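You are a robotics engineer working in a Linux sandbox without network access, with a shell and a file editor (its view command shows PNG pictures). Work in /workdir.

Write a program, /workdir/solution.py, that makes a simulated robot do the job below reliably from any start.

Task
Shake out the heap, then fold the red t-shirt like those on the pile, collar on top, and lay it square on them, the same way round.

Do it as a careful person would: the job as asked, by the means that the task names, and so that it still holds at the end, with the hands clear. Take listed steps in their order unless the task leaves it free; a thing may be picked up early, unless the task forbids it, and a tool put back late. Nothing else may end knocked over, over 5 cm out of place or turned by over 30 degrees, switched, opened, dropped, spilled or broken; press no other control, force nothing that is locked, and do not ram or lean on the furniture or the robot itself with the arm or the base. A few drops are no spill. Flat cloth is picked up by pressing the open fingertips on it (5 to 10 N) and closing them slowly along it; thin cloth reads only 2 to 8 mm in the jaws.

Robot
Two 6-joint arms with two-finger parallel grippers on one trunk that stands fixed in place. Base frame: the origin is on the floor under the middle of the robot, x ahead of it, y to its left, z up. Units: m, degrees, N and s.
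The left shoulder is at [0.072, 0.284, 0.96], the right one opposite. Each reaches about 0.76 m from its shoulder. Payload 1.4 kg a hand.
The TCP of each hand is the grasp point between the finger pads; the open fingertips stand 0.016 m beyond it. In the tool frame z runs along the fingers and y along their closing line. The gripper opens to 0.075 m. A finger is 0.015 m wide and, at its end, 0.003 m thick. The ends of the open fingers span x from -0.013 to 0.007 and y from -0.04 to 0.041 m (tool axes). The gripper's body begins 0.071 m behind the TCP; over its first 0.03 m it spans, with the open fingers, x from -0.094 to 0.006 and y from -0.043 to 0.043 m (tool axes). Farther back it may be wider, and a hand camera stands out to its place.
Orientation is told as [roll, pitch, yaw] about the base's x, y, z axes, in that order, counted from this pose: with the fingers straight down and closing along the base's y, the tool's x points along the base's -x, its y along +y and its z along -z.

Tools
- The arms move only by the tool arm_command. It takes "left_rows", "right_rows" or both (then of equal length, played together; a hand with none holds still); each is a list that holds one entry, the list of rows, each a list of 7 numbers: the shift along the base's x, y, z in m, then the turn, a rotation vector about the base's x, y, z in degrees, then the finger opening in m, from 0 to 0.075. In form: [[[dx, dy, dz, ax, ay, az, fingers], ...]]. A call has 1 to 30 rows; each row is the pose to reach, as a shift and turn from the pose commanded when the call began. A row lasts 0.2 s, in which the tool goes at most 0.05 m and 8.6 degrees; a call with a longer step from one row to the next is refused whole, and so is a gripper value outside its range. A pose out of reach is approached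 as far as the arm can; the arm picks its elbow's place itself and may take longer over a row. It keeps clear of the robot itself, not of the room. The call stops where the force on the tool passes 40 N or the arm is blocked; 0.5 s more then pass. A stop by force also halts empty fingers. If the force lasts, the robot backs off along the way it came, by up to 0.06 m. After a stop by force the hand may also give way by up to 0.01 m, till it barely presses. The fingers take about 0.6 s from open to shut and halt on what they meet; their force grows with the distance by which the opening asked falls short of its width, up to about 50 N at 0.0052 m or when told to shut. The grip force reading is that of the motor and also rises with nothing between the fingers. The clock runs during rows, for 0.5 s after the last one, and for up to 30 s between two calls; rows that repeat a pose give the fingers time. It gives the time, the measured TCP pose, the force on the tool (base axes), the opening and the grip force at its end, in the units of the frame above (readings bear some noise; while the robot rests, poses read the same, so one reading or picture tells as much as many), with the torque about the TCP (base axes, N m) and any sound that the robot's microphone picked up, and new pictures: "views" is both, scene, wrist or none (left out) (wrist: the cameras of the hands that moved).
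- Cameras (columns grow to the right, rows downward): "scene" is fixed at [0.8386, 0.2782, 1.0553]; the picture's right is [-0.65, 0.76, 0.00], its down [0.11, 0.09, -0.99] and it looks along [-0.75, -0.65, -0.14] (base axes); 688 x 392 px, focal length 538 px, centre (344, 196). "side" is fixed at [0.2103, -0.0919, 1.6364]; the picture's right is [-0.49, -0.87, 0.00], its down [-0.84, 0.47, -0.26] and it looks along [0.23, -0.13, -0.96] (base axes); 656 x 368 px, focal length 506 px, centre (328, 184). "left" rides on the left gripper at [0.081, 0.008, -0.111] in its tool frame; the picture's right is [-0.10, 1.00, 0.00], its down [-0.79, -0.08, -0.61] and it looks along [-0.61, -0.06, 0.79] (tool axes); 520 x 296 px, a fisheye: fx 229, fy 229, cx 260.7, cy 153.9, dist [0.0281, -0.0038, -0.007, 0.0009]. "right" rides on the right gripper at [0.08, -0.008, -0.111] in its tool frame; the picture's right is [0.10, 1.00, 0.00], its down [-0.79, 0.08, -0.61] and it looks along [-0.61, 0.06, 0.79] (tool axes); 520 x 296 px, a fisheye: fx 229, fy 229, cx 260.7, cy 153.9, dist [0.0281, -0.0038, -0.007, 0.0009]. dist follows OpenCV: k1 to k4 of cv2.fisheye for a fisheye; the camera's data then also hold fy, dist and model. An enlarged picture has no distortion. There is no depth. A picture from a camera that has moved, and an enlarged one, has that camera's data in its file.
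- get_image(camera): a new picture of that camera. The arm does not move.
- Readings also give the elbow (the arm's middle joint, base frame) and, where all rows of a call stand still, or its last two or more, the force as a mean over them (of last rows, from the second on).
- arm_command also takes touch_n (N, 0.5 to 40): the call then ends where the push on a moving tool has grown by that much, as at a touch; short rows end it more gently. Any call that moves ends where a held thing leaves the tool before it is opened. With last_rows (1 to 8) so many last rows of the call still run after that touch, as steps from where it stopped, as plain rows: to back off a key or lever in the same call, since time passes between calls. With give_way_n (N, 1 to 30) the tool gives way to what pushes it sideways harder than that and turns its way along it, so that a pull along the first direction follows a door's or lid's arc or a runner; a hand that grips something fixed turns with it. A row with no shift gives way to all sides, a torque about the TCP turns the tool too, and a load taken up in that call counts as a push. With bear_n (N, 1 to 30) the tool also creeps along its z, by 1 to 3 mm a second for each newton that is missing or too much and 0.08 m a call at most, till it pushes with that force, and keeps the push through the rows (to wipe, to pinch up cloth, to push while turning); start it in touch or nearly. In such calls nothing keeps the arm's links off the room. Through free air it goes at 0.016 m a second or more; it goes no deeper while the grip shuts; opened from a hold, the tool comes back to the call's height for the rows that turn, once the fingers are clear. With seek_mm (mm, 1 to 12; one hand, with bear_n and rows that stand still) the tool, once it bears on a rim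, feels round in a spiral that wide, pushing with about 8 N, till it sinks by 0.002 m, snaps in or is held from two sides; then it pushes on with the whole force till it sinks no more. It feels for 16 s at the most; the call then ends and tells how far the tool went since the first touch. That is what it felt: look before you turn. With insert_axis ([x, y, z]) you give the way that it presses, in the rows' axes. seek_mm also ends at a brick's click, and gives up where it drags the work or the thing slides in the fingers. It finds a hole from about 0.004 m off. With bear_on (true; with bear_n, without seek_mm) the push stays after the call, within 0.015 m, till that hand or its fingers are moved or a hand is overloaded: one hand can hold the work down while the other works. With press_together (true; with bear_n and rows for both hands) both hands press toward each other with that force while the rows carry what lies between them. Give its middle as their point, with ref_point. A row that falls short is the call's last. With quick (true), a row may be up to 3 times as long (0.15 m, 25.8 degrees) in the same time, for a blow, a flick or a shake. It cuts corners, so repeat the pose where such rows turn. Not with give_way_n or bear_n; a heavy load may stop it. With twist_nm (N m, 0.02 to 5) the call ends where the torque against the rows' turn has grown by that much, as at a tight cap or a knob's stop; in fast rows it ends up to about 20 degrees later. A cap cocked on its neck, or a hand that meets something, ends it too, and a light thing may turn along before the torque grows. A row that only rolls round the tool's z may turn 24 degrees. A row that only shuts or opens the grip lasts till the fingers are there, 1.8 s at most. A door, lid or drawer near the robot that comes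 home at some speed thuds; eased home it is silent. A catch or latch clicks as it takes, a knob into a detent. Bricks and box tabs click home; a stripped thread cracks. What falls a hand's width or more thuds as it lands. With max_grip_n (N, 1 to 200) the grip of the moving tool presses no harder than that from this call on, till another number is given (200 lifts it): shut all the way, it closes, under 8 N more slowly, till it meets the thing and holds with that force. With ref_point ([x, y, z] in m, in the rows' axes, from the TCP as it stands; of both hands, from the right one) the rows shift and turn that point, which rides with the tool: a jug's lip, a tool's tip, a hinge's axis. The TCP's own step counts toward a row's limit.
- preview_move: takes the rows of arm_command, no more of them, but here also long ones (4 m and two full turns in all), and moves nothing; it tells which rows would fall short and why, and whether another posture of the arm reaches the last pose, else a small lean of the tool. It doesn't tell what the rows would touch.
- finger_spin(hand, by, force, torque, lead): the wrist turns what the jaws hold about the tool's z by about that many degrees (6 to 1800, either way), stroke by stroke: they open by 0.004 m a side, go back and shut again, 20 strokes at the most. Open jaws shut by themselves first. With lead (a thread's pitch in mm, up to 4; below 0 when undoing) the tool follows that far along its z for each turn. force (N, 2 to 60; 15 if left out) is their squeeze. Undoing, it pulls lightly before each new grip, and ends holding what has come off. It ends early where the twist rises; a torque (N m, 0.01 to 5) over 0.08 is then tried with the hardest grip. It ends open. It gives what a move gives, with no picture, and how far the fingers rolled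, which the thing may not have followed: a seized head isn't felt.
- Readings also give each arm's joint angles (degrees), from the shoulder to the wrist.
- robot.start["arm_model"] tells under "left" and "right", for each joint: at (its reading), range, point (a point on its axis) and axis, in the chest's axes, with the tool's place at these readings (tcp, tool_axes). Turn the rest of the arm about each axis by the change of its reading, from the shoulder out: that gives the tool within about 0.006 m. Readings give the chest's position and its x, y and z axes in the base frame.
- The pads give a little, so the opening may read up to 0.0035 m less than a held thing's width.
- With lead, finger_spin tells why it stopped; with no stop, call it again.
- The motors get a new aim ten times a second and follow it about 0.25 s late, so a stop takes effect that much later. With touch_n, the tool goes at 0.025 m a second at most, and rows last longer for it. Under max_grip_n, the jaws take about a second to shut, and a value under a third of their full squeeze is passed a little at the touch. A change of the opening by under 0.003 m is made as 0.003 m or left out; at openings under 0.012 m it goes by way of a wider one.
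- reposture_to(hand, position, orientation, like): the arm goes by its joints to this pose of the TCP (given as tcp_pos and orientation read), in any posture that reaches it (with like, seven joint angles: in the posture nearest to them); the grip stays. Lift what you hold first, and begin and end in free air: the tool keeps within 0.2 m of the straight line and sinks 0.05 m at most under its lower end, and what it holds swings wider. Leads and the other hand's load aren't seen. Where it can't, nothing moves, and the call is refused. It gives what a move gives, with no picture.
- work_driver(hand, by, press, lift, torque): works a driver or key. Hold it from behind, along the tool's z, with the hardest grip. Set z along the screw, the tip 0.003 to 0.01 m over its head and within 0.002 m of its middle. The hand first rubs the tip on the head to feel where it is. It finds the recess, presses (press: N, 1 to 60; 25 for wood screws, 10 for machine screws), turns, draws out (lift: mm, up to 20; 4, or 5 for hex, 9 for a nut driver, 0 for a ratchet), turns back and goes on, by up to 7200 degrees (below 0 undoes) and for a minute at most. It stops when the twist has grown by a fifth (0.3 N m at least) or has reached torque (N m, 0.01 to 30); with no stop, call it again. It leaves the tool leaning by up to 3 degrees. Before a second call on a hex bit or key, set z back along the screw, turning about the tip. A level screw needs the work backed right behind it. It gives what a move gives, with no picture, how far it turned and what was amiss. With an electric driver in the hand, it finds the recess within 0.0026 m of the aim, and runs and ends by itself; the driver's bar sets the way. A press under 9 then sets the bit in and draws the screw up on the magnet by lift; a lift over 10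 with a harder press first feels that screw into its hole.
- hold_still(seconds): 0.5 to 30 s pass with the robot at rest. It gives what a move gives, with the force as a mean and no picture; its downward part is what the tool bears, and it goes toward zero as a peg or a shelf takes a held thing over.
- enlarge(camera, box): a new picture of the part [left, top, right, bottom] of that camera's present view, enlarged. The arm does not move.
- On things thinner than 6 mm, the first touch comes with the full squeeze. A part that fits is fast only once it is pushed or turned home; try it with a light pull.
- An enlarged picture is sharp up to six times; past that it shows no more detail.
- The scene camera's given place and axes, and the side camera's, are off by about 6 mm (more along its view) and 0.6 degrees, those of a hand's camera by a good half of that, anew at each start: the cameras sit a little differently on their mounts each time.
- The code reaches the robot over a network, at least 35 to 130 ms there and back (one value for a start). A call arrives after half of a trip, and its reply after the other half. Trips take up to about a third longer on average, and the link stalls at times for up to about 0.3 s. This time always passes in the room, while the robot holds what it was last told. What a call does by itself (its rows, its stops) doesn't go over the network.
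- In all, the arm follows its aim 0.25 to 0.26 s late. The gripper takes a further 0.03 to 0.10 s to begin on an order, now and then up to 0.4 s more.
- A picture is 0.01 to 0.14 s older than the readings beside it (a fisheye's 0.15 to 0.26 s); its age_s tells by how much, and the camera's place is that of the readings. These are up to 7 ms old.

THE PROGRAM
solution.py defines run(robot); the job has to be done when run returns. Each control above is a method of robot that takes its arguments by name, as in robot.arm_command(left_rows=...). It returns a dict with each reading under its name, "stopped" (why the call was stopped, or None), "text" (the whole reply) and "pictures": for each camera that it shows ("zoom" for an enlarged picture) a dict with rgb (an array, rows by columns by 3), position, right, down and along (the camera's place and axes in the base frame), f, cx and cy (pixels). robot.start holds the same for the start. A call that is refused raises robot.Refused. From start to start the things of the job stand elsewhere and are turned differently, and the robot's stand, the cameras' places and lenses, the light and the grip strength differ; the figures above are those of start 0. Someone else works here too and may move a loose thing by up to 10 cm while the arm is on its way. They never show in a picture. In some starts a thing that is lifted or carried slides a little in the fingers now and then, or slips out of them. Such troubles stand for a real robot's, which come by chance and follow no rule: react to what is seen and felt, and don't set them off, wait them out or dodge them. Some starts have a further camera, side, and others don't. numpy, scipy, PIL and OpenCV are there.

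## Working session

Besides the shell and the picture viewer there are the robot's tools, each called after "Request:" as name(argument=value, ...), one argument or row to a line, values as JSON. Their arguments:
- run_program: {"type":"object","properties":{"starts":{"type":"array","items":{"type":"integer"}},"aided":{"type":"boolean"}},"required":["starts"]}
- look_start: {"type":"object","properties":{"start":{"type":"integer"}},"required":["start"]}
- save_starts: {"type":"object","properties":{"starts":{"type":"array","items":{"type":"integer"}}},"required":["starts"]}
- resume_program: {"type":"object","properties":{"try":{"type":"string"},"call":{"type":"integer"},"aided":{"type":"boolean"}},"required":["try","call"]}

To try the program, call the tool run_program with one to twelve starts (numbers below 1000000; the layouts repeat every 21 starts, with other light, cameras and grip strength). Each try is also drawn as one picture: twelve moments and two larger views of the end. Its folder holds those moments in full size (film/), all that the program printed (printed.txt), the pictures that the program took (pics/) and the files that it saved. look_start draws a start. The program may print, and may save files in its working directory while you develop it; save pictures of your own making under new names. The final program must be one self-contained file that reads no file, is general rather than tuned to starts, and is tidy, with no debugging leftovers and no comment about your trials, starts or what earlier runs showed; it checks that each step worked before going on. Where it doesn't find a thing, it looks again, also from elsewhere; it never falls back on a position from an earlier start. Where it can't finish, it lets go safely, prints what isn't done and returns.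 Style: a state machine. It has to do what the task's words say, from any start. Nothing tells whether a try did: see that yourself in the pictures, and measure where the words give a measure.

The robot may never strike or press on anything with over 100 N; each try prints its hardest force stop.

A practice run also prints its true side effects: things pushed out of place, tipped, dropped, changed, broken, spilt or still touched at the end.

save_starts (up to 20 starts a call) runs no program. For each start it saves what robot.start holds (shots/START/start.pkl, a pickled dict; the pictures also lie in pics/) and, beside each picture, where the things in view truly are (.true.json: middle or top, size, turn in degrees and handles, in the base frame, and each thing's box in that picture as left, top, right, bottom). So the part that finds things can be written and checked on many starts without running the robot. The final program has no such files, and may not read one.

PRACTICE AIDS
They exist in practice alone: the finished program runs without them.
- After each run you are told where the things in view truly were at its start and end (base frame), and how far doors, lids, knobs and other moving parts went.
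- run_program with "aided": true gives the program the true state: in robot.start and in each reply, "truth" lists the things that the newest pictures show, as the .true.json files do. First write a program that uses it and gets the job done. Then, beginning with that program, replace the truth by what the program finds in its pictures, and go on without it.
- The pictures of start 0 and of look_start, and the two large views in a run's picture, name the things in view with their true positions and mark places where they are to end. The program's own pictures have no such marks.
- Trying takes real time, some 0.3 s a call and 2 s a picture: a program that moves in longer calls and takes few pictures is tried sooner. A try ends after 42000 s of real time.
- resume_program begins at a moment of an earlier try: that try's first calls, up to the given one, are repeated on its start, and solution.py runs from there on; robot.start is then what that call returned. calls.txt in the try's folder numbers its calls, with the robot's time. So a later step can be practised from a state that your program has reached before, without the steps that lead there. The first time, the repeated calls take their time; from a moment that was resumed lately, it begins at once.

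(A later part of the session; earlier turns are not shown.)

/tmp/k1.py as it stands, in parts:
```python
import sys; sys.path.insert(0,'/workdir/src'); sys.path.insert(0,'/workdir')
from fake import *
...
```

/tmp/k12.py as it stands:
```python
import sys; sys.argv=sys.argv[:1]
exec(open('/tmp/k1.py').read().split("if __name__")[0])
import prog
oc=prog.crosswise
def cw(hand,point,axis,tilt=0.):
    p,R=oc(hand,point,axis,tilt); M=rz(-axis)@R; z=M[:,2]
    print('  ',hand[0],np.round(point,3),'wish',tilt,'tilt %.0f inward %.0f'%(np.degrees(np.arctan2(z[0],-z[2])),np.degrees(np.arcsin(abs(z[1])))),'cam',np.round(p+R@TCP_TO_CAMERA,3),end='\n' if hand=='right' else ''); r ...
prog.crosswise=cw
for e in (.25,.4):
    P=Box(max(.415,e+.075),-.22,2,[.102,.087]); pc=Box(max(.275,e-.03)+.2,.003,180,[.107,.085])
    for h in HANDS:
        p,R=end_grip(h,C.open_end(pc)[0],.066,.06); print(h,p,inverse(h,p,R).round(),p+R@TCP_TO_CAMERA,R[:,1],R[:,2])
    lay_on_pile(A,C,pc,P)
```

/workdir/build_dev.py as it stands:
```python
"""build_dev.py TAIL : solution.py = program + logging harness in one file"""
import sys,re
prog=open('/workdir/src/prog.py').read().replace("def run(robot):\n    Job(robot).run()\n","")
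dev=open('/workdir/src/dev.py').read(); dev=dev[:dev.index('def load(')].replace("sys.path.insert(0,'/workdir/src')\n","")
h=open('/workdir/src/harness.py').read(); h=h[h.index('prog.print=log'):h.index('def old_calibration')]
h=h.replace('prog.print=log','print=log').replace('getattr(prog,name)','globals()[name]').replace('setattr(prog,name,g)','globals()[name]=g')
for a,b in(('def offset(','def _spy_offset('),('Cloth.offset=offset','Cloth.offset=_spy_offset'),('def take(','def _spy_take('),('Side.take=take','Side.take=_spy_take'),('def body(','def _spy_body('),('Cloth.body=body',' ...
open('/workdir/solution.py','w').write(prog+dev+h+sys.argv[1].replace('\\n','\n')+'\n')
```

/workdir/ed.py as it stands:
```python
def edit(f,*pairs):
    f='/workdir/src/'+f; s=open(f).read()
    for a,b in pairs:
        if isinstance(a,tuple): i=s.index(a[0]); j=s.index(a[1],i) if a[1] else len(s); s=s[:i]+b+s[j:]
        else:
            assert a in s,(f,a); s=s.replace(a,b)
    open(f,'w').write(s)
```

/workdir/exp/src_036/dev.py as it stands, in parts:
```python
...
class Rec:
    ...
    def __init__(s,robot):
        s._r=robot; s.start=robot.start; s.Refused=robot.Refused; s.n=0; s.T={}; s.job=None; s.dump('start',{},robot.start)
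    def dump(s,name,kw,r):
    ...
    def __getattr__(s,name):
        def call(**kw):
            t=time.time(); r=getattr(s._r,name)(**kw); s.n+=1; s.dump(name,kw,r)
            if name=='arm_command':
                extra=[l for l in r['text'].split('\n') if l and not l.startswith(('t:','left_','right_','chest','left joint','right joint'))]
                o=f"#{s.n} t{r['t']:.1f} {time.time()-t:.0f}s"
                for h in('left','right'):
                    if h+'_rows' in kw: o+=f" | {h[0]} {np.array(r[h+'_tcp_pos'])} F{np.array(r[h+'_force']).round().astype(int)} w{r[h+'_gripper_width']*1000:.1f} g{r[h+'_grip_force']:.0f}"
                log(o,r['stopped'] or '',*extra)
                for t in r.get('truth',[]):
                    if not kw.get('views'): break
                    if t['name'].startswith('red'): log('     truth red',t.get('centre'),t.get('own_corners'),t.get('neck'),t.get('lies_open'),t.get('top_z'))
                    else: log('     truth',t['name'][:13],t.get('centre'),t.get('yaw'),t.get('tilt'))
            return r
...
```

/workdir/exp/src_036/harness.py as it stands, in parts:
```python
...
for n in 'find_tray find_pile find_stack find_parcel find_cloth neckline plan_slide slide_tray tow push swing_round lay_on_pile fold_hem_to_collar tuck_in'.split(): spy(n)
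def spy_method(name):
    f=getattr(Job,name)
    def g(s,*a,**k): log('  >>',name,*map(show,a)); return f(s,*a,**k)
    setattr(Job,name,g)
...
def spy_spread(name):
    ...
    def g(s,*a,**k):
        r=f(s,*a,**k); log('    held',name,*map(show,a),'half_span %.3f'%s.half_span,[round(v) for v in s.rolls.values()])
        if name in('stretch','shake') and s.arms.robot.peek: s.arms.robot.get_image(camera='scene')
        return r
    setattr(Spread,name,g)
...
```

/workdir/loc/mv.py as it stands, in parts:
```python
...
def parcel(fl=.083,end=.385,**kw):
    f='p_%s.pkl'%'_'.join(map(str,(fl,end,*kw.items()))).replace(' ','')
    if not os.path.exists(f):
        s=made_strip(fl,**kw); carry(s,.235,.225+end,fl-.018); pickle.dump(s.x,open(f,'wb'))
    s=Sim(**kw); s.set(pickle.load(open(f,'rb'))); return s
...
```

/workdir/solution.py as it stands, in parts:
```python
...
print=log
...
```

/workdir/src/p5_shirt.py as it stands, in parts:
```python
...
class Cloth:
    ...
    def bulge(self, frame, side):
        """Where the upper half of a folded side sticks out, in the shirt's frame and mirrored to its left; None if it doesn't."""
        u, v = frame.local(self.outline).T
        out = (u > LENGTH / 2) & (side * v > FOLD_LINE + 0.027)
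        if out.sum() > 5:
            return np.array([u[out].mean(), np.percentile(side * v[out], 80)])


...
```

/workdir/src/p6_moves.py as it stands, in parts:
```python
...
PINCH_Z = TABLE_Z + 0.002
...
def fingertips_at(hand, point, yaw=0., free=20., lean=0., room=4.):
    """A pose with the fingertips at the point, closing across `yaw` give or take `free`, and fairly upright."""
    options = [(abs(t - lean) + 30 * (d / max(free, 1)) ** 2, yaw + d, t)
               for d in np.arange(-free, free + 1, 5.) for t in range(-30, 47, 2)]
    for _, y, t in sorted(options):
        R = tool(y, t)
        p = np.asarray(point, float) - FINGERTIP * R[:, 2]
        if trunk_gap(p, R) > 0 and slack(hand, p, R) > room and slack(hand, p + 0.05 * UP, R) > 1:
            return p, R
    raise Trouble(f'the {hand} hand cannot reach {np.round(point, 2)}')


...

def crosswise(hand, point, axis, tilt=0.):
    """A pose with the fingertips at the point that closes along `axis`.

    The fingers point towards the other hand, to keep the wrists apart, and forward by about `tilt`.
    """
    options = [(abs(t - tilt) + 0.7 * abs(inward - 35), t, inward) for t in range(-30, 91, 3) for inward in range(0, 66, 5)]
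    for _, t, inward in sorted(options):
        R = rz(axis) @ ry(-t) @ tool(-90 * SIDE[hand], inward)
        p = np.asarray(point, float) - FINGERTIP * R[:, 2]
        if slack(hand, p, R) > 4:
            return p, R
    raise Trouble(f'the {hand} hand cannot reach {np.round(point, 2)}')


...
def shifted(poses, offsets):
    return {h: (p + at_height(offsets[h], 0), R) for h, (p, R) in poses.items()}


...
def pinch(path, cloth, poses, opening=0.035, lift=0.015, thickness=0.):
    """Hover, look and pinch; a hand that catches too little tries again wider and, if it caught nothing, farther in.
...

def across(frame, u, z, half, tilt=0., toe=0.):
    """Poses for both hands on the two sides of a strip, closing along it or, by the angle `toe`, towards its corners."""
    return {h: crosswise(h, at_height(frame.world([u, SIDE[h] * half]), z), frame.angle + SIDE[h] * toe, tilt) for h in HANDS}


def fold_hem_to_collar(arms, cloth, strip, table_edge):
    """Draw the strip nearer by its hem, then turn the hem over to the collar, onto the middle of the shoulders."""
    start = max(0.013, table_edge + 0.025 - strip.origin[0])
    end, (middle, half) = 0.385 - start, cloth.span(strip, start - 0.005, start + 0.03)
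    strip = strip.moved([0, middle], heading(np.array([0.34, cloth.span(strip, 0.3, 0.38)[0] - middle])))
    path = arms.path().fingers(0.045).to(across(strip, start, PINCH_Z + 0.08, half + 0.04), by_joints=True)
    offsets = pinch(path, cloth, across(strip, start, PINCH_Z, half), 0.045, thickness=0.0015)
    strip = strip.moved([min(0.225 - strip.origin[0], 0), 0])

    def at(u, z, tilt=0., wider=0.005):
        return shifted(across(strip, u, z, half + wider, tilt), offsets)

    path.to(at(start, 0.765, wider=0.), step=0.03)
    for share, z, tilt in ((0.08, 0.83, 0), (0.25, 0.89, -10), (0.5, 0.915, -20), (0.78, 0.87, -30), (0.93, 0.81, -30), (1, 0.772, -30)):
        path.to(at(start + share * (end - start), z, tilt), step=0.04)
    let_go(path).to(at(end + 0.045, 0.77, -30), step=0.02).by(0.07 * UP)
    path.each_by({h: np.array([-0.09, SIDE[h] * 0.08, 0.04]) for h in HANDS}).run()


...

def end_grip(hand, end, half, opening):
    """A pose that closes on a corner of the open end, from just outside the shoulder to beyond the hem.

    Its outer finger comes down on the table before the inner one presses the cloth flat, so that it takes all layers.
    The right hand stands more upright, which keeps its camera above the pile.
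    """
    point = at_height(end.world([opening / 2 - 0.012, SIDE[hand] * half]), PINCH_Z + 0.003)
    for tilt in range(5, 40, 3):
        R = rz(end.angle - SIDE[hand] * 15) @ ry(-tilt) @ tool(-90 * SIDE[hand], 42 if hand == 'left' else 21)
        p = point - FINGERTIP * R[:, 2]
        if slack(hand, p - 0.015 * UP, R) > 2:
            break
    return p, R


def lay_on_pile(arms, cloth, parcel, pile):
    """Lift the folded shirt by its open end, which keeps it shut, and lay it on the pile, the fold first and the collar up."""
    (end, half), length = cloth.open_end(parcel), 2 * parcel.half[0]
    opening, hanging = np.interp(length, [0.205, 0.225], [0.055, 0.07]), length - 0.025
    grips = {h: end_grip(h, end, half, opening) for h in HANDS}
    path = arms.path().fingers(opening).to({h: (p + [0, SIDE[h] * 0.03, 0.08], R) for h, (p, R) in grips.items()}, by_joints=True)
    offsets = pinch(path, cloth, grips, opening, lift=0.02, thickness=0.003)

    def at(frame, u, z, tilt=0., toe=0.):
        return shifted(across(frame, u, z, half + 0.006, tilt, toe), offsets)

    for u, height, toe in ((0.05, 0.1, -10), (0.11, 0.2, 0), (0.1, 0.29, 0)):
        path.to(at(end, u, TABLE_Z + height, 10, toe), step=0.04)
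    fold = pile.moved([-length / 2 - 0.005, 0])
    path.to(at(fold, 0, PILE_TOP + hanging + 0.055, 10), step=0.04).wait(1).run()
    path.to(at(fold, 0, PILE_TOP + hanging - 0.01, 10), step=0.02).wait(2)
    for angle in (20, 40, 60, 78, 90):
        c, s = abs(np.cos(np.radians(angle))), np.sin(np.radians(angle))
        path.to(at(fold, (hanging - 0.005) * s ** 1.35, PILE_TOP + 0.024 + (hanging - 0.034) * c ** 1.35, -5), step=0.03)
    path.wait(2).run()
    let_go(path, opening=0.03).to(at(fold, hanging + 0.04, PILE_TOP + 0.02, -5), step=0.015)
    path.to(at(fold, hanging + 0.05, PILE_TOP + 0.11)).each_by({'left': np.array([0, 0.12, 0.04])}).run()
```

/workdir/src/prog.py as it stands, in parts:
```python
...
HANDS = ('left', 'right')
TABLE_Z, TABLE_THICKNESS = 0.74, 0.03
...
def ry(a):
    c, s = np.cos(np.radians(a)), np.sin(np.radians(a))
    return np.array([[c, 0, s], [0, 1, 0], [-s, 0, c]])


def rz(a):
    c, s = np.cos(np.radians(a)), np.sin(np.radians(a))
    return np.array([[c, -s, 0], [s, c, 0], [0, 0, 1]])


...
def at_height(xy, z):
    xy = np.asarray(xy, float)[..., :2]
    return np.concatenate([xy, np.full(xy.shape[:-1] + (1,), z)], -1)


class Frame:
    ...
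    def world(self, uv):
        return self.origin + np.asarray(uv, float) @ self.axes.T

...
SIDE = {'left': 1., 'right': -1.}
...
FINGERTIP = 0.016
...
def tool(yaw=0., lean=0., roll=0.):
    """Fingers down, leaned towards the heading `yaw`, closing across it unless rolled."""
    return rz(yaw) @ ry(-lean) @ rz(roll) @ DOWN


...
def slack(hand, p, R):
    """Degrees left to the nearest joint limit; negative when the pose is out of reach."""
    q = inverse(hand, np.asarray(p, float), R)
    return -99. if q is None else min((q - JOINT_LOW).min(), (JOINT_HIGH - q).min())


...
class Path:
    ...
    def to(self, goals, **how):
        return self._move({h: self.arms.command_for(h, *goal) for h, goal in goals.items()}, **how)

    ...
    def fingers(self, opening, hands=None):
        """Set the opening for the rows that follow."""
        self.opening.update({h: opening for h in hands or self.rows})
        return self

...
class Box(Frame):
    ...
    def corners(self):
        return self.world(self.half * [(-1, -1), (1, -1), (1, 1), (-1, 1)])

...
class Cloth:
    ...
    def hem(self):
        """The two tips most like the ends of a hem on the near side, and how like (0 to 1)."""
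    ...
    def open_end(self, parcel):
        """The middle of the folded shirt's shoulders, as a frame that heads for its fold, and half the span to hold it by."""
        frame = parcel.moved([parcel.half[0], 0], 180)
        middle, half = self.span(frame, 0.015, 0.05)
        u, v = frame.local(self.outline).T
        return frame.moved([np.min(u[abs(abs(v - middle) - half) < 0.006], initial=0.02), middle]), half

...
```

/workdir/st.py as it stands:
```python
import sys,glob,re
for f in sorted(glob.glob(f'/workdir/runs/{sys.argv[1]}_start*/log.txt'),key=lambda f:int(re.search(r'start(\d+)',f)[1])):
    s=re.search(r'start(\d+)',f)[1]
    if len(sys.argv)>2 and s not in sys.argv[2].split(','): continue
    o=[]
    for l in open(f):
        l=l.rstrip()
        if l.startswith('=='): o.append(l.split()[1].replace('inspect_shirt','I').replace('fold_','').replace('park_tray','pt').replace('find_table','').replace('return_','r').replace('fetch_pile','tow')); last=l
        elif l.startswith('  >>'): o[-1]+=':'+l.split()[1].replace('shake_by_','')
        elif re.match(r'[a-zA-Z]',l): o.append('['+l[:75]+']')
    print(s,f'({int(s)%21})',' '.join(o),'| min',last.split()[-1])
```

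```bash
cd /workdir; cat > /tmp/ed37b.py <<'E'
import sys; sys.path.insert(0,'/workdir')
from ed import edit
edit('p6_moves.py',
 ("def crosswise(hand, point, axis, tilt=0.):","def crosswise(hand, point, axis, tilt, inward):"),
 ("    The fingers point towards the other hand, to keep the wrists apart, and forward by about `tilt`.","    The fingers point forward by about `tilt` and, to keep the wrists apart, towards the other hand by about `inward`."),
 (("    options = [(abs(t - tilt) + 0.7","        p = np.asarray(point, float) - FINGERTIP * R[:, 2]\n        if slack(hand, p, R) > 4:"),
'''    options = [(abs(t - tilt) + 0.7 * abs(lean - inward), t, lean) for t in range(-30, 91, 3) for lean in range(0, 61, 5)]
    for _, t, lean in sorted(options):
        R = rz(axis) @ ry(-t) @ tool(-90 * SIDE[hand], lean)
'''),
 (("def across(frame","def fold_hem_to_collar"),
'''def across(frame, u, z, half, tilt=0., toe=0., inward=(35, 35)):
    """Poses for both hands on the two sides of a strip, closing along it or, by the angle `toe`, towards its near corners."""
    return {h: crosswise(h, at_height(frame.world([u, SIDE[h] * half]), z), frame.angle - SIDE[h] * toe, tilt, lean)
            for h, lean in zip(HANDS, inward)}


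'''),
 (("def end_grip(","    fold = pile.moved"),
'''def lay_on_pile(arms, cloth, parcel, pile):
    """Lift the folded shirt by its open end, which keeps it shut, and lay it on the pile, the fold first and the collar up.

    The fingers close from just outside the shoulders to beyond the hem. The outer ones come down before the inner
    ones press the cloth flat, so that they take all layers. The right hand stands upright enough to clear the pile.
    """
    (end, half), length = cloth.open_end(parcel), 2 * parcel.half[0]
    opening, hanging, inward = np.interp(length, [0.205, 0.225], [0.055, 0.07]), length - 0.025, (40, 20)
    grips = across(end, opening / 2 - 0.012, PINCH_Z + 0.003, half, 6, 15, inward)
    path = arms.path().fingers(opening).to({h: (p + [0, SIDE[h] * 0.03, 0.08], R) for h, (p, R) in grips.items()}, by_joints=True)
    offsets = pinch(path, cloth, grips, opening, lift=0.02, thickness=0.003)

    def at(frame, u, z, tilt=0., toe=0.):
        return shifted(across(frame, u, z, half + 0.006, tilt, toe, inward), offsets)

    for u, height, toe in ((0.05, 0.1, 10), (0.11, 0.2, 0), (0.1, 0.29, 0)):
        path.to(at(end, u, TABLE_Z + height, 10, toe), step=0.04)
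'''))
edit('dev.py',("            t=time.time(); r=getattr","            if name=='arm_command' and s.peeking: kw['views']='both'\n            t=time.time(); r=getattr"),("s.job=None;","s.job=None; s.peeking=False;"))
edit('harness.py',("def spy_method(name):","""_lay=prog.lay_on_pile
def lay(arms,*a):
    arms.robot.peeking=arms.robot.peek
    try: return _lay(arms,*a)
    finally: arms.robot.peeking=False
prog.lay_on_pile=lay
def spy_method(name):"""),("        if name in('stretch','shake') and s.arms.robot.peek: s.arms.robot.get_image(camera='scene')\n",""))
E
python3 /tmp/ed37b.py && python3 build.py && sed -i "s/h=h.replace('prog.print=log','print=log')/h=h.replace('prog.lay_on_pile','lay_on_pile').replace('prog.print=log','print=log')/" build_dev.py && python3 /tmp/k1.py lay half | cut -c1-250; sed -i 's/def cw(hand,point,axis,tilt=0.):/def cw(hand,point,axis,tilt,inw):/; s/oc(hand,point,axis,tilt)/oc(hand,point,axis,tilt,inw)/; /for h in HANDS:/d; /end_grip/d' /tmp/k12.py; python3 /tmp/k12.py | head -14; cat smoke.py
```

```text
hem_x 0.295
 half t 18  bad 0 [] []
 lay172 t 24  bad 0 [] []
 lay180 t 24  bad 0 [] []
 lay188 t 23  bad 0 [] []
hem_x 0.295
 half t 18  bad 0 [] []
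 lay172 t 24  bad 0 [] []
 lay180 t 24  bad 0 [] []
 lay188 t 23  bad 0 [] []
hem_x 0.315
 half t 18  bad 0 [] []
 lay172 t 24  bad 0 [] []
 lay180 t 24  bad 0 [] []
 lay188 t 23  bad 0 [] []
hem_x 0.365
 half t 19  bad 0 [] []
 lay172 t 24  bad 0 [] []
 lay180 t 24  bad 0 [] []
 lay188 t 23  bad 0 [] []
hem_x 0.39
 half t 19  bad 0 [] []
 lay172 t 25  bad 0 [] []
 lay180 t 24  bad 0 [] []
 lay188 t 24  bad 0 [] []
   l [0.387 0.069 0.745] wish 6 tilt 6 inward 40 cam [0.419 0.209 0.79 ]   r [ 0.387 -0.063  0.745] wish 6 tilt 6 inward 20 cam [ 0.409 -0.181  0.836]
   l [0.418 0.075 0.84 ] wish 10 tilt 9 inward 40 cam [0.436 0.218 0.885]   r [ 0.418 -0.069  0.84 ] wish 10 tilt 9 inward 20 cam [ 0.425 -0.189  0.931]
   l [0.478 0.075 0.94 ] wish 10 tilt 9 inward 40 cam [0.471 0.219 0.985]   r [ 0.478 -0.069  0.94 ] wish 10 tilt 9 inward 20 cam [ 0.464 -0.189  1.031]
   l [0.468 0.075 1.03 ] wish 10 tilt 9 inward 40 cam [0.461 0.219 1.075]   r [ 0.468 -0.069  1.03 ] wish 10 tilt 12 inward 20 cam [ 0.449 -0.189  1.12 ]
   l [ 0.301 -0.152  1.026] wish 10 tilt 9 inward 40 cam [ 0.288 -0.009  1.071]   r [ 0.306 -0.296  1.026] wish 10 tilt 12 inward 20 cam [ 0.291 -0.416  1.116]
   l [ 0.301 -0.152  0.961] wish 10 tilt 9 inward 40 cam [ 0.288 -0.009  1.006]   r [ 0.306 -0.296  0.961] wish 10 tilt 9 inward 20 cam [ 0.295 -0.416  1.052]
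   l [ 0.344 -0.15   0.949] wish -5 tilt -6 inward 40 cam [ 0.343 -0.007  0.993]   r [ 0.349 -0.294  0.949] wish -5 tilt -6 inward 20 cam [ 0.363 -0.414  1.04 ]
   l [ 0.402 -0.148  0.914] wish -5 tilt -6 inward 40 cam [ 0.402 -0.005  0.959]   r [ 0.407 -0.292  0.914] wish -5 tilt -6 inward 20 cam [ 0.421 -0.411  1.005]
   l [ 0.452 -0.147  0.867] wish -5 tilt -3 inward 40 cam [ 0.449 -0.003  0.912]   r [ 0.457 -0.291  0.867] wish -5 tilt -6 inward 20 cam [ 0.471 -0.41   0.958]
   l [ 0.479 -0.146  0.825] wish -5 tilt -6 inward 45 cam [0.477 0.001 0.857]   r [ 0.484 -0.29   0.825] wish -5 tilt -6 inward 20 cam [ 0.498 -0.409  0.916]
   l [ 0.484 -0.146  0.806] wish -5 tilt -6 inward 45 cam [0.483 0.002 0.838]   r [ 0.489 -0.289  0.806] wish -5 tilt -6 inward 20 cam [ 0.503 -0.409  0.897]
   l [ 0.529 -0.144  0.802] wish -5 tilt -3 inward 55 cam [0.525 0.006 0.808]   r [ 0.534 -0.288  0.802] wish -5 tilt -6 inward 20 cam [ 0.548 -0.407  0.893]
   l [ 0.539 -0.144  0.892] wish 0.0 tilt 0 inward 60 cam [0.534 0.007 0.885]   r [ 0.544 -0.288  0.892] wish 0.0 tilt 3 inward 20 cam [ 0.544 -0.407  0.984]
   l [0.482 0.069 0.745] wish 6 tilt 6 inward 40 cam [0.514 0.209 0.79 ]   r [ 0.482 -0.063  0.745] wish 6 tilt 6 inward 20 cam [ 0.504 -0.181  0.836]
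"""smoke.py RUN : runs each state of a recorded run once on the kinematic fake with the recorded pictures"""
import sys,os; sys.path.insert(0,'/workdir'); os.makedirs('/tmp/fake_start1',exist_ok=True); os.chdir('/tmp/fake_start1')
from fake import *
from tops import eyes_for
R=sys.argv[1]; L=load(R); txt=open(f'/workdir/runs/{R}/log.txt').read().split('\n')
f=Fake(R+':0'); job=Job(f); E,_,_=eyes_for(R); E.robot=f; job.eyes=E; job.arms.joint_errors=E.joint_errors
_off=Cloth.offset; aims={}; n=0
for l in txt:
    if l.startswith('#'): n=int(l[1:].split()[0])
    m=re.match(r'\s+offset (\w+)',l)
    if m: aims.setdefault(m[1],[]).append(n)
def offset(s,reply,hand,point):
    k=next((k for k in aims[hand] if cur[0]<k<=cur[1]),None)
    if k is None: return np.zeros(2)
    try: return _off(s,L[k][3],hand,point)
    except Trouble as t: print('     offset:',t); return np.zeros(2)
Cloth.offset=offset
def stretch(s,most): s.half_span=min(most,.22)
Spread.stretch=stretch
states=[(l.split()[1],int(l.split()[3])) for l in txt if l.startswith('==')]
for (st,n),(nxt,m) in zip(states[1:],states[2:]+[('',len(L))]):
    cur=n,m; views=[k for k in range(n+1,min(m+1,len(L))) if L[k][1]=='arm_command' and 'right' in L[k][3].get('pictures',{}) and L[k][3]['right_tcp_pos'][2]>1.2]
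    zooms=[L[k][3] for k in range(n+1,min(m+1,len(L))) if L[k][1]=='enlarge']
    def look(point): return E.survey(L[views.pop(0) if len(views)>1 else views[0]][3],'right')
    job.look=look
    if zooms: f.enlarge=lambda **k:zooms.pop(0) if len(zooms)>1 else zooms[0]
    else: E.enlarged=lambda v,p:v
    if zooms and 'enlarged' in E.__dict__: del E.enlarged
    job.arms.path().to({'left':ASIDE['left'],'right':viewpoint(MIDDLE)},by_joints=True,opening=0.).run(); f.bad=[]; f.close=[]; job.visits[st]+=1
    try: r=getattr(job,st)(); r=r and r.__name__
    except Trouble as t: r='Trouble '+str(t)
    print(st,n,'->',r,'' if r==nxt else f'(was {nxt})',f.bad[:1] or '',f.close[:2] or '')
```

```bash
cd /workdir; sed -i 's/FOLD_LINE + 0.027)/FOLD_LINE + 0.025)/' src/p5_shirt.py; python3 build.py; python3 smoke.py 036_start168 2>&1 | cut -c1-200; python3 build_dev.py 'def run(robot):\n    go(robot,minutes=115,peek=True,stop=("take_off",))'; python3 -c "
import runpy; d=runpy.run_path('solution.py'); print('ok',d['lay_on_pile'])"; grep -n "lay_on_pile" solution.py; rm -rf exp/src_037; cp -r src exp/src_037
```

```text
park_tray 1 -> park_tray   
park_tray 5 -> inspect_shirt   
inspect_shirt 6 -> inspect_shirt   ['call 7 arm 0.036@25 body 0.071@24l', 'call 8 arm 0.029@0 body 0.064@1l']
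inspect_shirt 20 -> inspect_shirt   
inspect_shirt 29 -> inspect_shirt   
inspect_shirt 39 -> inspect_shirt   
inspect_shirt 49 -> inspect_shirt   
inspect_shirt 59 -> fold_left   
fold_left 61 -> fold_right   
fold_right 69 -> fold_in_half   
fold_in_half 77 -> turn_round (was fold_in_half)  
fold_in_half 82 -> turn_round   
turn_round 88 -> check_turn   
check_turn 95 -> fetch_pile   
fetch_pile 96 -> fetch_pile   
fetch_pile 101 -> fetch_pile   
fetch_pile 104 -> fetch_pile (was stack)  
stack 105 -> check_stack   
check_stack 111 -> take_off (was return_pile)  
return_pile 113 -> Trouble the pile is not to be seen (was return_pile)  
return_pile 117 -> Trouble the pile is not to be seen (was return_pile)  
return_pile 121 -> Trouble the pile is not to be seen (was return_pile)  
return_pile 125 -> Trouble the pile is not to be seen (was return_tray)  
return_tray 126 -> return_tray   
return_tray 130 -> finish   
finish 131 -> None (was )  
ok <function lay at 0x7f127a615c60>
1190:def lay_on_pile(arms, cloth, parcel, pile):
1748:        lay_on_pile(self.arms, cloth, parcel, self.pile)
1853:for n in 'find_tray find_pile find_stack find_parcel find_cloth neckline plan_slide slide_tray tow push swing_round lay_on_pile fold_hem_to_collar tuck_in'.split(): spy(n)
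1854:_lay=lay_on_pile
1859:lay_on_pile=lay
```

```bash
cd /workdir; python3 build_dev.py 'LAST_RESTART=0\ndef run(robot):\n    go(robot,minutes=105,peek=True)'; tail -4 solution.py
```

```text
    return job
LAST_RESTART=0
def run(robot):
    go(robot,minutes=105,peek=True)
```

Request:
run_program(
  starts=[190,191,192,197,198,199,201,203,204,211,219,222],
)

```text
start 190: the program ran to its end; ended at 362 s after 98 calls; force stops 0; side effects: none; picture: runs/037_start190/film.png
truly, at the start (base frame, m): red t-shirt middle [0.344, -0.327, 0.774], its own corners (two of the hem, then the upper outer ends) [[0.41, -0.326, 0.742], [0.363, -0.323, 0.742], [0.315, -0.233, 0.741], [0.393, -0.4, 0.741]], the middle of its top edge [0.271, -0.327, 0.747], 19% lying open; cardboard flat middle [0.528, 0.086, 0.767], turned -66.0 degrees; folded yellow t-shirt middle [0.466, -0.735, 0.771], turned -70.0 degrees; folded blue t-shirt middle [0.468, -0.742, 0.75], turned -72.0 degrees
truly, at the end (base frame, m): red t-shirt middle [0.479, -0.78, 0.8], its own corners (two of the hem, then the upper outer ends) [[0.535, -0.677, 0.792], [0.596, -0.758, 0.802], [0.46, -0.778, 0.828], [0.466, -0.758, 0.798]], the middle of its top edge [0.539, -0.837, 0.813], 31% lying open

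start 191: the program ran to its end; ended at 400 s after 106 calls; force stops 0; side effects: none; picture: runs/037_start191/film.png
truly, at the start (base frame, m): red t-shirt middle [0.344, -0.377, 0.774], its own corners (two of the hem, then the upper outer ends) [[0.41, -0.376, 0.742], [0.363, -0.373, 0.742], [0.315, -0.283, 0.741], [0.393, -0.45, 0.741]], the middle of its top edge [0.271, -0.377, 0.747], 19% lying open; cardboard flat middle [0.493, 0.007, 0.767], turned -101.0 degrees
truly, at the end (base frame, m): red t-shirt middle [0.56, -0.807, 0.796], its own corners (two of the hem, then the upper outer ends) [[0.662, -0.813, 0.797], [0.644, -0.847, 0.79], [0.579, -0.784, 0.792], [0.568, -0.823, 0.786]], the middle of its top edge [0.65, -0.851, 0.793], 26% lying open

start 192: the program ran to its end; ended at 397 s after 118 calls; force stops 0; side effects: none; picture: runs/037_start192/film.png
truly, at the start (base frame, m): red t-shirt middle [0.344, -0.377, 0.774], its own corners (two of the hem, then the upper outer ends) [[0.41, -0.376, 0.742], [0.363, -0.373, 0.742], [0.315, -0.283, 0.741], [0.393, -0.45, 0.741]], the middle of its top edge [0.271, -0.377, 0.747], 19% lying open; cardboard flat middle [0.524, -0.006, 0.767], turned -72.0 degrees
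truly, at the end (base frame, m): red t-shirt middle [0.601, -0.833, 0.802], its own corners (two of the hem, then the upper outer ends) [[0.668, -0.725, 0.793], [0.691, -0.773, 0.795], [0.612, -0.853, 0.812], [0.62, -0.834, 0.793]], the middle of its top edge [0.662, -0.864, 0.819], 27% lying open

start 197: the program ran to its end; ended at 599 s after 221 calls; force stops 0; side effects: kids pile was pushed out of place; picture: runs/037_start197/film.png
truly, at the start (base frame, m): red t-shirt middle [0.294, -0.327, 0.774], its own corners (two of the hem, then the upper outer ends) [[0.36, -0.326, 0.742], [0.313, -0.323, 0.742], [0.265, -0.233, 0.741], [0.343, -0.4, 0.741]], the middle of its top edge [0.221, -0.327, 0.747], 19% lying open; cardboard flat middle [0.456, 0.084, 0.767], turned -67.0 degrees; folded yellow t-shirt middle [0.401, -0.652, 0.771], turned -110.0 degrees; folded blue t-shirt middle [0.396, -0.657, 0.75], turned -112.0 degrees
truly, at the end (base frame, m): red t-shirt middle [0.411, -0.576, 0.785], its own corners (two of the hem, then the upper outer ends) [[0.519, -0.473, 0.795], [0.518, -0.521, 0.795], [0.436, -0.627, 0.801], [0.267, -0.539, 0.741]], the middle of its top edge [0.435, -0.668, 0.741], 37% lying open

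start 198: the program ran to its end; ended at 374 s after 104 calls; force stops 0; side effects: none; picture: runs/037_start198/film.png
truly, at the start (base frame, m): red t-shirt middle [0.344, -0.327, 0.774], its own corners (two of the hem, then the upper outer ends) [[0.41, -0.326, 0.742], [0.363, -0.323, 0.742], [0.315, -0.233, 0.741], [0.393, -0.4, 0.741]], the middle of its top edge [0.271, -0.327, 0.747], 19% lying open; cardboard flat middle [0.526, 0.038, 0.767], turned -81.0 degrees
truly, at the end (base frame, m): red t-shirt middle [0.628, -0.75, 0.794], its own corners (two of the hem, then the upper outer ends) [[0.743, -0.782, 0.765], [0.681, -0.842, 0.8], [0.623, -0.821, 0.793], [0.612, -0.797, 0.792]], the middle of its top edge [0.71, -0.789, 0.788], 26% lying open

start 199: the program ran to its end; ended at 408 s after 111 calls; force stops 0; side effects: none; picture: runs/037_start199/film.png
truly, at the start (base frame, m): red t-shirt middle [0.444, -0.327, 0.774], its own corners (two of the hem, then the upper outer ends) [[0.51, -0.326, 0.742], [0.463, -0.323, 0.742], [0.415, -0.233, 0.741], [0.493, -0.4, 0.741]], the middle of its top edge [0.371, -0.327, 0.747], 19% lying open
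truly, at the end (base frame, m): red t-shirt middle [0.52, -0.866, 0.791], its own corners (two of the hem, then the upper outer ends) [[0.629, -0.754, 0.793], [0.613, -0.82, 0.796], [0.561, -0.919, 0.779], [0.483, -0.847, 0.81]], the middle of its top edge [0.551, -0.951, 0.781], 33% lying open

start 201: the program ran to its end; ended at 353 s after 98 calls; force stops 0; side effects: none; picture: runs/037_start201/film.png
truly, at the start (base frame, m): red t-shirt middle [0.294, -0.277, 0.774], its own corners (two of the hem, then the upper outer ends) [[0.36, -0.276, 0.742], [0.313, -0.273, 0.742], [0.265, -0.183, 0.741], [0.343, -0.35, 0.741]], the middle of its top edge [0.221, -0.277, 0.747], 19% lying open; cardboard flat middle [0.477, 0.136, 0.767], turned -109.0 degrees
truly, at the end (base frame, m): red t-shirt middle [0.472, -0.676, 0.801], its own corners (two of the hem, then the upper outer ends) [[0.489, -0.623, 0.794], [0.591, -0.651, 0.8], [0.467, -0.685, 0.801], [0.466, -0.681, 0.788]], the middle of its top edge [0.525, -0.7, 0.818], 27% lying open

start 203: the program ran to its end; ended at 356 s after 97 calls; force stops 0; side effects: none; picture: runs/037_start203/film.png
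truly, at the start (base frame, m): red t-shirt middle [0.294, -0.377, 0.774], its own corners (two of the hem, then the upper outer ends) [[0.36, -0.376, 0.742], [0.313, -0.373, 0.742], [0.265, -0.283, 0.741], [0.343, -0.45, 0.741]], the middle of its top edge [0.221, -0.377, 0.747], 19% lying open; cardboard flat middle [0.484, -0.007, 0.767], turned -91.0 degrees
truly, at the end (base frame, m): red t-shirt middle [0.428, -0.755, 0.801], its own corners (two of the hem, then the upper outer ends) [[0.542, -0.725, 0.796], [0.495, -0.795, 0.798], [0.446, -0.827, 0.802], [0.403, -0.744, 0.787]], the middle of its top edge [0.479, -0.767, 0.814], 25% lying open

start 204: the program ran to its end; ended at 347 s after 94 calls; force stops 0; side effects: none; picture: runs/037_start204/film.png
truly, at the start (base frame, m): red t-shirt middle [0.294, -0.277, 0.774], its own corners (two of the hem, then the upper outer ends) [[0.36, -0.276, 0.742], [0.313, -0.273, 0.742], [0.265, -0.183, 0.741], [0.343, -0.35, 0.741]], the middle of its top edge [0.221, -0.277, 0.747], 19% lying open; cardboard flat middle [0.475, 0.137, 0.767], turned -116.0 degrees
truly, at the end (base frame, m): red t-shirt middle [0.541, -0.751, 0.802], its own corners (two of the hem, then the upper outer ends) [[0.634, -0.676, 0.808], [0.646, -0.716, 0.804], [0.523, -0.749, 0.8], [0.532, -0.753, 0.791]], the middle of its top edge [0.597, -0.788, 0.82], 26% lying open

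start 211: the program ran to its end; ended at 382 s after 104 calls; force stops 0; side effects: none; picture: runs/037_start211/film.png
truly, at the start (base frame, m): red t-shirt middle [0.344, -0.327, 0.774], its own corners (two of the hem, then the upper outer ends) [[0.41, -0.326, 0.742], [0.363, -0.323, 0.742], [0.315, -0.233, 0.741], [0.393, -0.4, 0.741]], the middle of its top edge [0.271, -0.327, 0.747], 19% lying open; cardboard flat middle [0.528, 0.086, 0.767], turned -66.0 degrees
truly, at the end (base frame, m): red t-shirt middle [0.477, -0.758, 0.796], its own corners (two of the hem, then the upper outer ends) [[0.575, -0.69, 0.8], [0.57, -0.765, 0.797], [0.467, -0.751, 0.791], [0.491, -0.8, 0.797]], the middle of its top edge [0.56, -0.719, 0.795], 25% lying open

start 219: the program ran to its end; ended at 369 s after 101 calls; force stops 0; side effects: none; picture: runs/037_start219/film.png
truly, at the start (base frame, m): red t-shirt middle [0.344, -0.327, 0.774], its own corners (two of the hem, then the upper outer ends) [[0.41, -0.326, 0.742], [0.363, -0.323, 0.742], [0.315, -0.233, 0.741], [0.393, -0.4, 0.741]], the middle of its top edge [0.271, -0.327, 0.747], 19% lying open; cardboard flat middle [0.526, 0.038, 0.767], turned -81.0 degrees
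truly, at the end (base frame, m): red t-shirt middle [0.642, -0.723, 0.801], its own corners (two of the hem, then the upper outer ends) [[0.747, -0.706, 0.796], [0.74, -0.757, 0.814], [0.634, -0.721, 0.807], [0.641, -0.749, 0.804]], the middle of its top edge [0.659, -0.783, 0.823], 27% lying open

start 222: the program ran to its end; ended at 399 s after 120 calls; force stops 0; side effects: none; picture: runs/037_start222/film.png
truly, at the start (base frame, m): red t-shirt middle [0.294, -0.277, 0.774], its own corners (two of the hem, then the upper outer ends) [[0.36, -0.276, 0.742], [0.313, -0.273, 0.742], [0.265, -0.183, 0.741], [0.343, -0.35, 0.741]], the middle of its top edge [0.221, -0.277, 0.747], 19% lying open; cardboard flat middle [0.477, 0.136, 0.767], turned -109.0 degrees; folded yellow t-shirt middle [0.437, -0.66, 0.771], turned -68.0 degrees; folded blue t-shirt middle [0.44, -0.667, 0.75], turned -70.0 degrees
truly, at the end (base frame, m): red t-shirt middle [0.456, -0.714, 0.8], its own corners (two of the hem, then the upper outer ends) [[0.539, -0.658, 0.795], [0.546, -0.743, 0.796], [0.453, -0.703, 0.808], [0.472, -0.721, 0.79]], the middle of its top edge [0.544, -0.692, 0.791], 23% lying open
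```

```bash
cd /workdir; python3 st.py 037 | cut -c1-260; cat /tmp/g2.py; cat /tmp/r3.py
```

```text
190 (1)  pt pt I:ends I:hem I left right in_half turn_round check_turn tow tow tow stack check_stack rpile rpile rpile rpile rtray rtray rtray finish [Not done: the shirt is not folded neatly with its collar in the middle; the] | min 98
191 (2)  pt pt I:ends I:hem I left right in_half turn_round [turn_round: stopped in row 4 (right hand): the held thing left the tool; th] turn_round check_turn tow tow tow tow stack check_stack rpile rpile rpile rpile rpile rtray rtray finish [The shirt lies f
192 (3)  pt pt I:ends I:hem I left right in_half turn_round check_turn tow tow tow tow stack check_stack rpile rpile rpile rpile [return_pile: the pile cannot be pushed to its place] rpile [return_pile: the pile cannot be pushed to its place] rpile [return_pil
197 (8)  pt pt I:ends I:hem I left right in_half turn_round check_turn tow tow tow stack check_stack rpile rpile [return_pile: the pile is not to be seen] rpile [return_pile: the pile is not to be seen] rpile [return_pile: the pile is not to be seen] rpile [re
198 (9)  pt pt I:ends I:hem I left right in_half turn_round check_turn tow tow tow stack check_stack rpile rpile rpile rpile rpile rtray rtray finish [Not done: the shirt is not folded neatly with its collar in the middle] | min 104
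199 (10)  pt pt pt I:ends I:hem I left right in_half turn_round check_turn tow tow tow tow tow stack check_stack rpile rpile rpile rpile rtray rtray rtray finish [Not done: the shirt is not folded neatly with its collar in the middle; the] | min 100
201 (12)  pt pt I:ends I:hem I left right in_half turn_round check_turn tow tow tow stack [stack: a move was refused: 0.0768956963640909 is not a number from 0 to 0.0] stack check_stack rpile rpile rpile rtray rtray finish | min 105
203 (14)  pt pt I:ends I:hem I left right in_half turn_round check_turn tow tow tow stack check_stack rpile rpile rpile rpile rtray rtray finish [Not done: the shirt is not folded neatly with its collar in the middle] | min 103
204 (15)  pt pt I:ends I:hem I left right in_half turn_round check_turn tow tow tow stack check_stack rpile rpile rpile rpile rtray rtray finish [The shirt lies folded on the pile.] | min 99
211 (1)  pt pt I:ends I:hem I left right in_half turn_round check_turn tow tow tow stack [stack: stopped in row 4 (right hand): the held thing left the tool; the com] stack check_stack rpile rpile rpile rpile rtray rtray rtray finish [The shirt lies folded on 
219 (9)  pt pt I:ends I:hem I left right in_half turn_round check_turn tow tow tow tow stack check_stack rpile rpile rpile rpile rtray rtray rtray finish [Not done: the shirt is not folded neatly with its collar in the middle] | min 95
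222 (12)  pt pt I:ends I:hem I left right in_half turn_round check_turn tow tow tow stack check_stack rpile rpile rpile rpile [return_pile: the pile cannot be pushed to its place] rpile [return_pile: the pile cannot be pushed to its place] rpile [return_pile: 
import sys,cv2,numpy as np
sys.path.insert(0,'/workdir')
from tops import *
run=sys.argv[1]; states=sys.argv[3].split(','); cols=int(sys.argv[4]); cell=float(sys.argv[5]) if len(sys.argv)>5 else .001; ims=[]
for s in sys.argv[2].split(','):
    R=f'{run}_start{s}'; txt=open(f'/workdir/runs/{R}/log.txt').read().split('\n'); n=0; st=''; calls={}
    for l in txt:
        if l.startswith('#'): n=int(l[1:].split()[0])
        if l.startswith('=='): st=l.split()[1]
        if st=='take_off': break
        if ('find_cloth' in l or 'find_stack' in l) and st in states: calls[st]=n
    for st,(n,E,v) in zip(calls,surveys(R,list(calls.values()))):
        z={'turn_round':.755,'check_turn':.755,'stack':.755,'check_stack':.797,'finish':.797}.get(st,.75)
        c=Cloth(E,v,z); x,y=(c.points.min(0)+c.points.max(0))/2
        h=.24 if st.startswith('fold') else .145
        t=E.top(v,z,(x-h,x+h,y-.13,y+.13),cell); im=np.clip(t.rgb[::-1,::-1,::-1]*255/np.percentile(t.rgb[...,0][t.coloured(*RED)>0],99.5),0,255).astype(np.uint8).copy()
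        cv2.putText(im,f"{s} #{n} {st}",(2,11),0,.4,(255,0,0),1); ims.append(im)
sheet(ims,cols)
"""r3.py RUN:N,... : the stack as check_stack sees it"""
import sys,os; sys.path.insert(0,'/workdir')
from tops import *
ims=[]
for spec in sys.argv[1].split(','):
    run,s=spec.split(':'); R=f'{run}_start{s}'; txt=open(f'/workdir/runs/{R}/log.txt').read().split('\n'); n=0; st=''; todo=[]; pile=None; fresh=False
    for l in txt:
        if l.startswith('#'): n=int(l[1:].split()[0])
        if l.startswith('=='): st=l.split()[1]
        if '> lay_on_pile' in l and st=='stack': a=[float(x) for x in re.findall(r'-?\d+\.?\d*',l.split('Box')[-1])]; pile=Box(*a[:3],np.array(a[3:])/2); fresh=True
        if 'find_parcel' in l and st=='check_stack' and fresh: todo.append((n,pile)); fresh=False
    L=load(R)
    for (call,pile),(n,E,v) in zip(todo,surveys(R,[c for c,_ in todo]) if todo else ()):
        c=Cloth(E,v,PILE_TOP+.014); P=find_parcel(c.top); x,y=pile.origin
        top=E.top(v,c.top.z,(x-.16,x+.16,y-.14,y+.14),.0009); im=picture(top)
        cv2.polylines(im,[px(top,pile.corners())],True,(255,0,0),1)
        T={t['name'][:10]:t for t in L[n][3].get('truth',[])}; red=T.get('red t-shir'); o=''
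        if red: cv2.circle(im,tuple(px(top,red['neck'])),3,(0,255,255),-1); o=f"true neck {pile.local(red['neck'])} top {red['top_z']}"
        z=L[n+1] if n+1<len(L) and L[n+1][1]=='enlarge' else None
        E.enlarged=(lambda v,p:View(z[3]['pictures']['zoom'],v.hand,v.reply).correct(v.turn,v.shift)) if z else lambda v,p:v
        o+=' zoom %d neckline %.1f v %.3f'%(bool(z),*neckline(E,v,pile.moved([pile.half[0]+.005,0]),PILE_TOP+.014,.05))
        if P:
            P=P.turned_to(pile.angle); cv2.polylines(im,[px(top,P.corners())],True,(0,255,0),1)
            print(s,'size',2*P.half,'off',pile.local(P.origin),'turn %.0f'%(P.angle-pile.angle),'corners %.3f'%abs(pile.local(P.corners())-pile.local(pile.corners())).max(),'out %.3f'%outside(pile.corners(),c.outline).max(),o)
        else: print(s,'no box',o)
        cv2.putText(im,f"{s} #{n}",(2,11),0,.4,(255,0,0),1); ims.append(im)
sheet(ims,int(sys.argv[2]) if len(sys.argv)>2 else 5)
```

```bash
cd /workdir; python3 /tmp/r3.py 037:190,037:191,037:192,037:197,037:198,037:199,037:201,037:203,037:204,037:211,037:219,037:222 4 | cut -c1-200
```

```text
190 size [0.218 0.204] off [-0.011 -0.003] turn 16 corners 0.049 out 0.038  zoom 1 neckline 2.3 v 0.006
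191 size [0.191 0.187] off [ 0.005 -0.009] turn 8 corners 0.028 out 0.025  zoom 1 neckline 8.0 v -0.018
192 size [0.193 0.194] off [ 0.009 -0.009] turn 8 corners 0.038 out 0.043  zoom 1 neckline 3.7 v -0.014
197 size [0.263 0.211] off [-0.033 -0.027] turn 12 corners 0.081 out 0.067  zoom 1 neckline 3.1 v 0.020
198 size [0.192 0.18 ] off [0.029 0.003] turn -7 corners 0.048 out 0.028  zoom 1 neckline 6.3 v 0.008
199 size [0.237 0.214] off [ 0.007 -0.021] turn 17 corners 0.075 out 0.061  zoom 1 neckline 3.7 v -0.022
201 size [0.201 0.189] off [ 0.02  -0.007] turn 16 corners 0.052 out 0.031  zoom 1 neckline 4.6 v 0.018
203 size [0.205 0.177] off [ 0.019 -0.016] turn 23 corners 0.059 out 0.040  zoom 1 neckline 3.6 v 0.046
204 size [0.203 0.188] off [ 0.013 -0.007] turn 5 corners 0.027 out 0.026  zoom 1 neckline 3.4 v 0.012
211 size [0.198 0.179] off [ 0.022 -0.003] turn 2 corners 0.031 out 0.026  zoom 1 neckline 5.4 v 0.012
219 size [0.206 0.194] off [ 0.017 -0.001] turn 18 corners 0.047 out 0.026  zoom 1 neckline 4.4 v 0.028
222 size [0.168 0.188] off [ 0.037 -0.004] turn 3 corners 0.063 out 0.026  zoom 1 neckline 5.7 v 0.000
```

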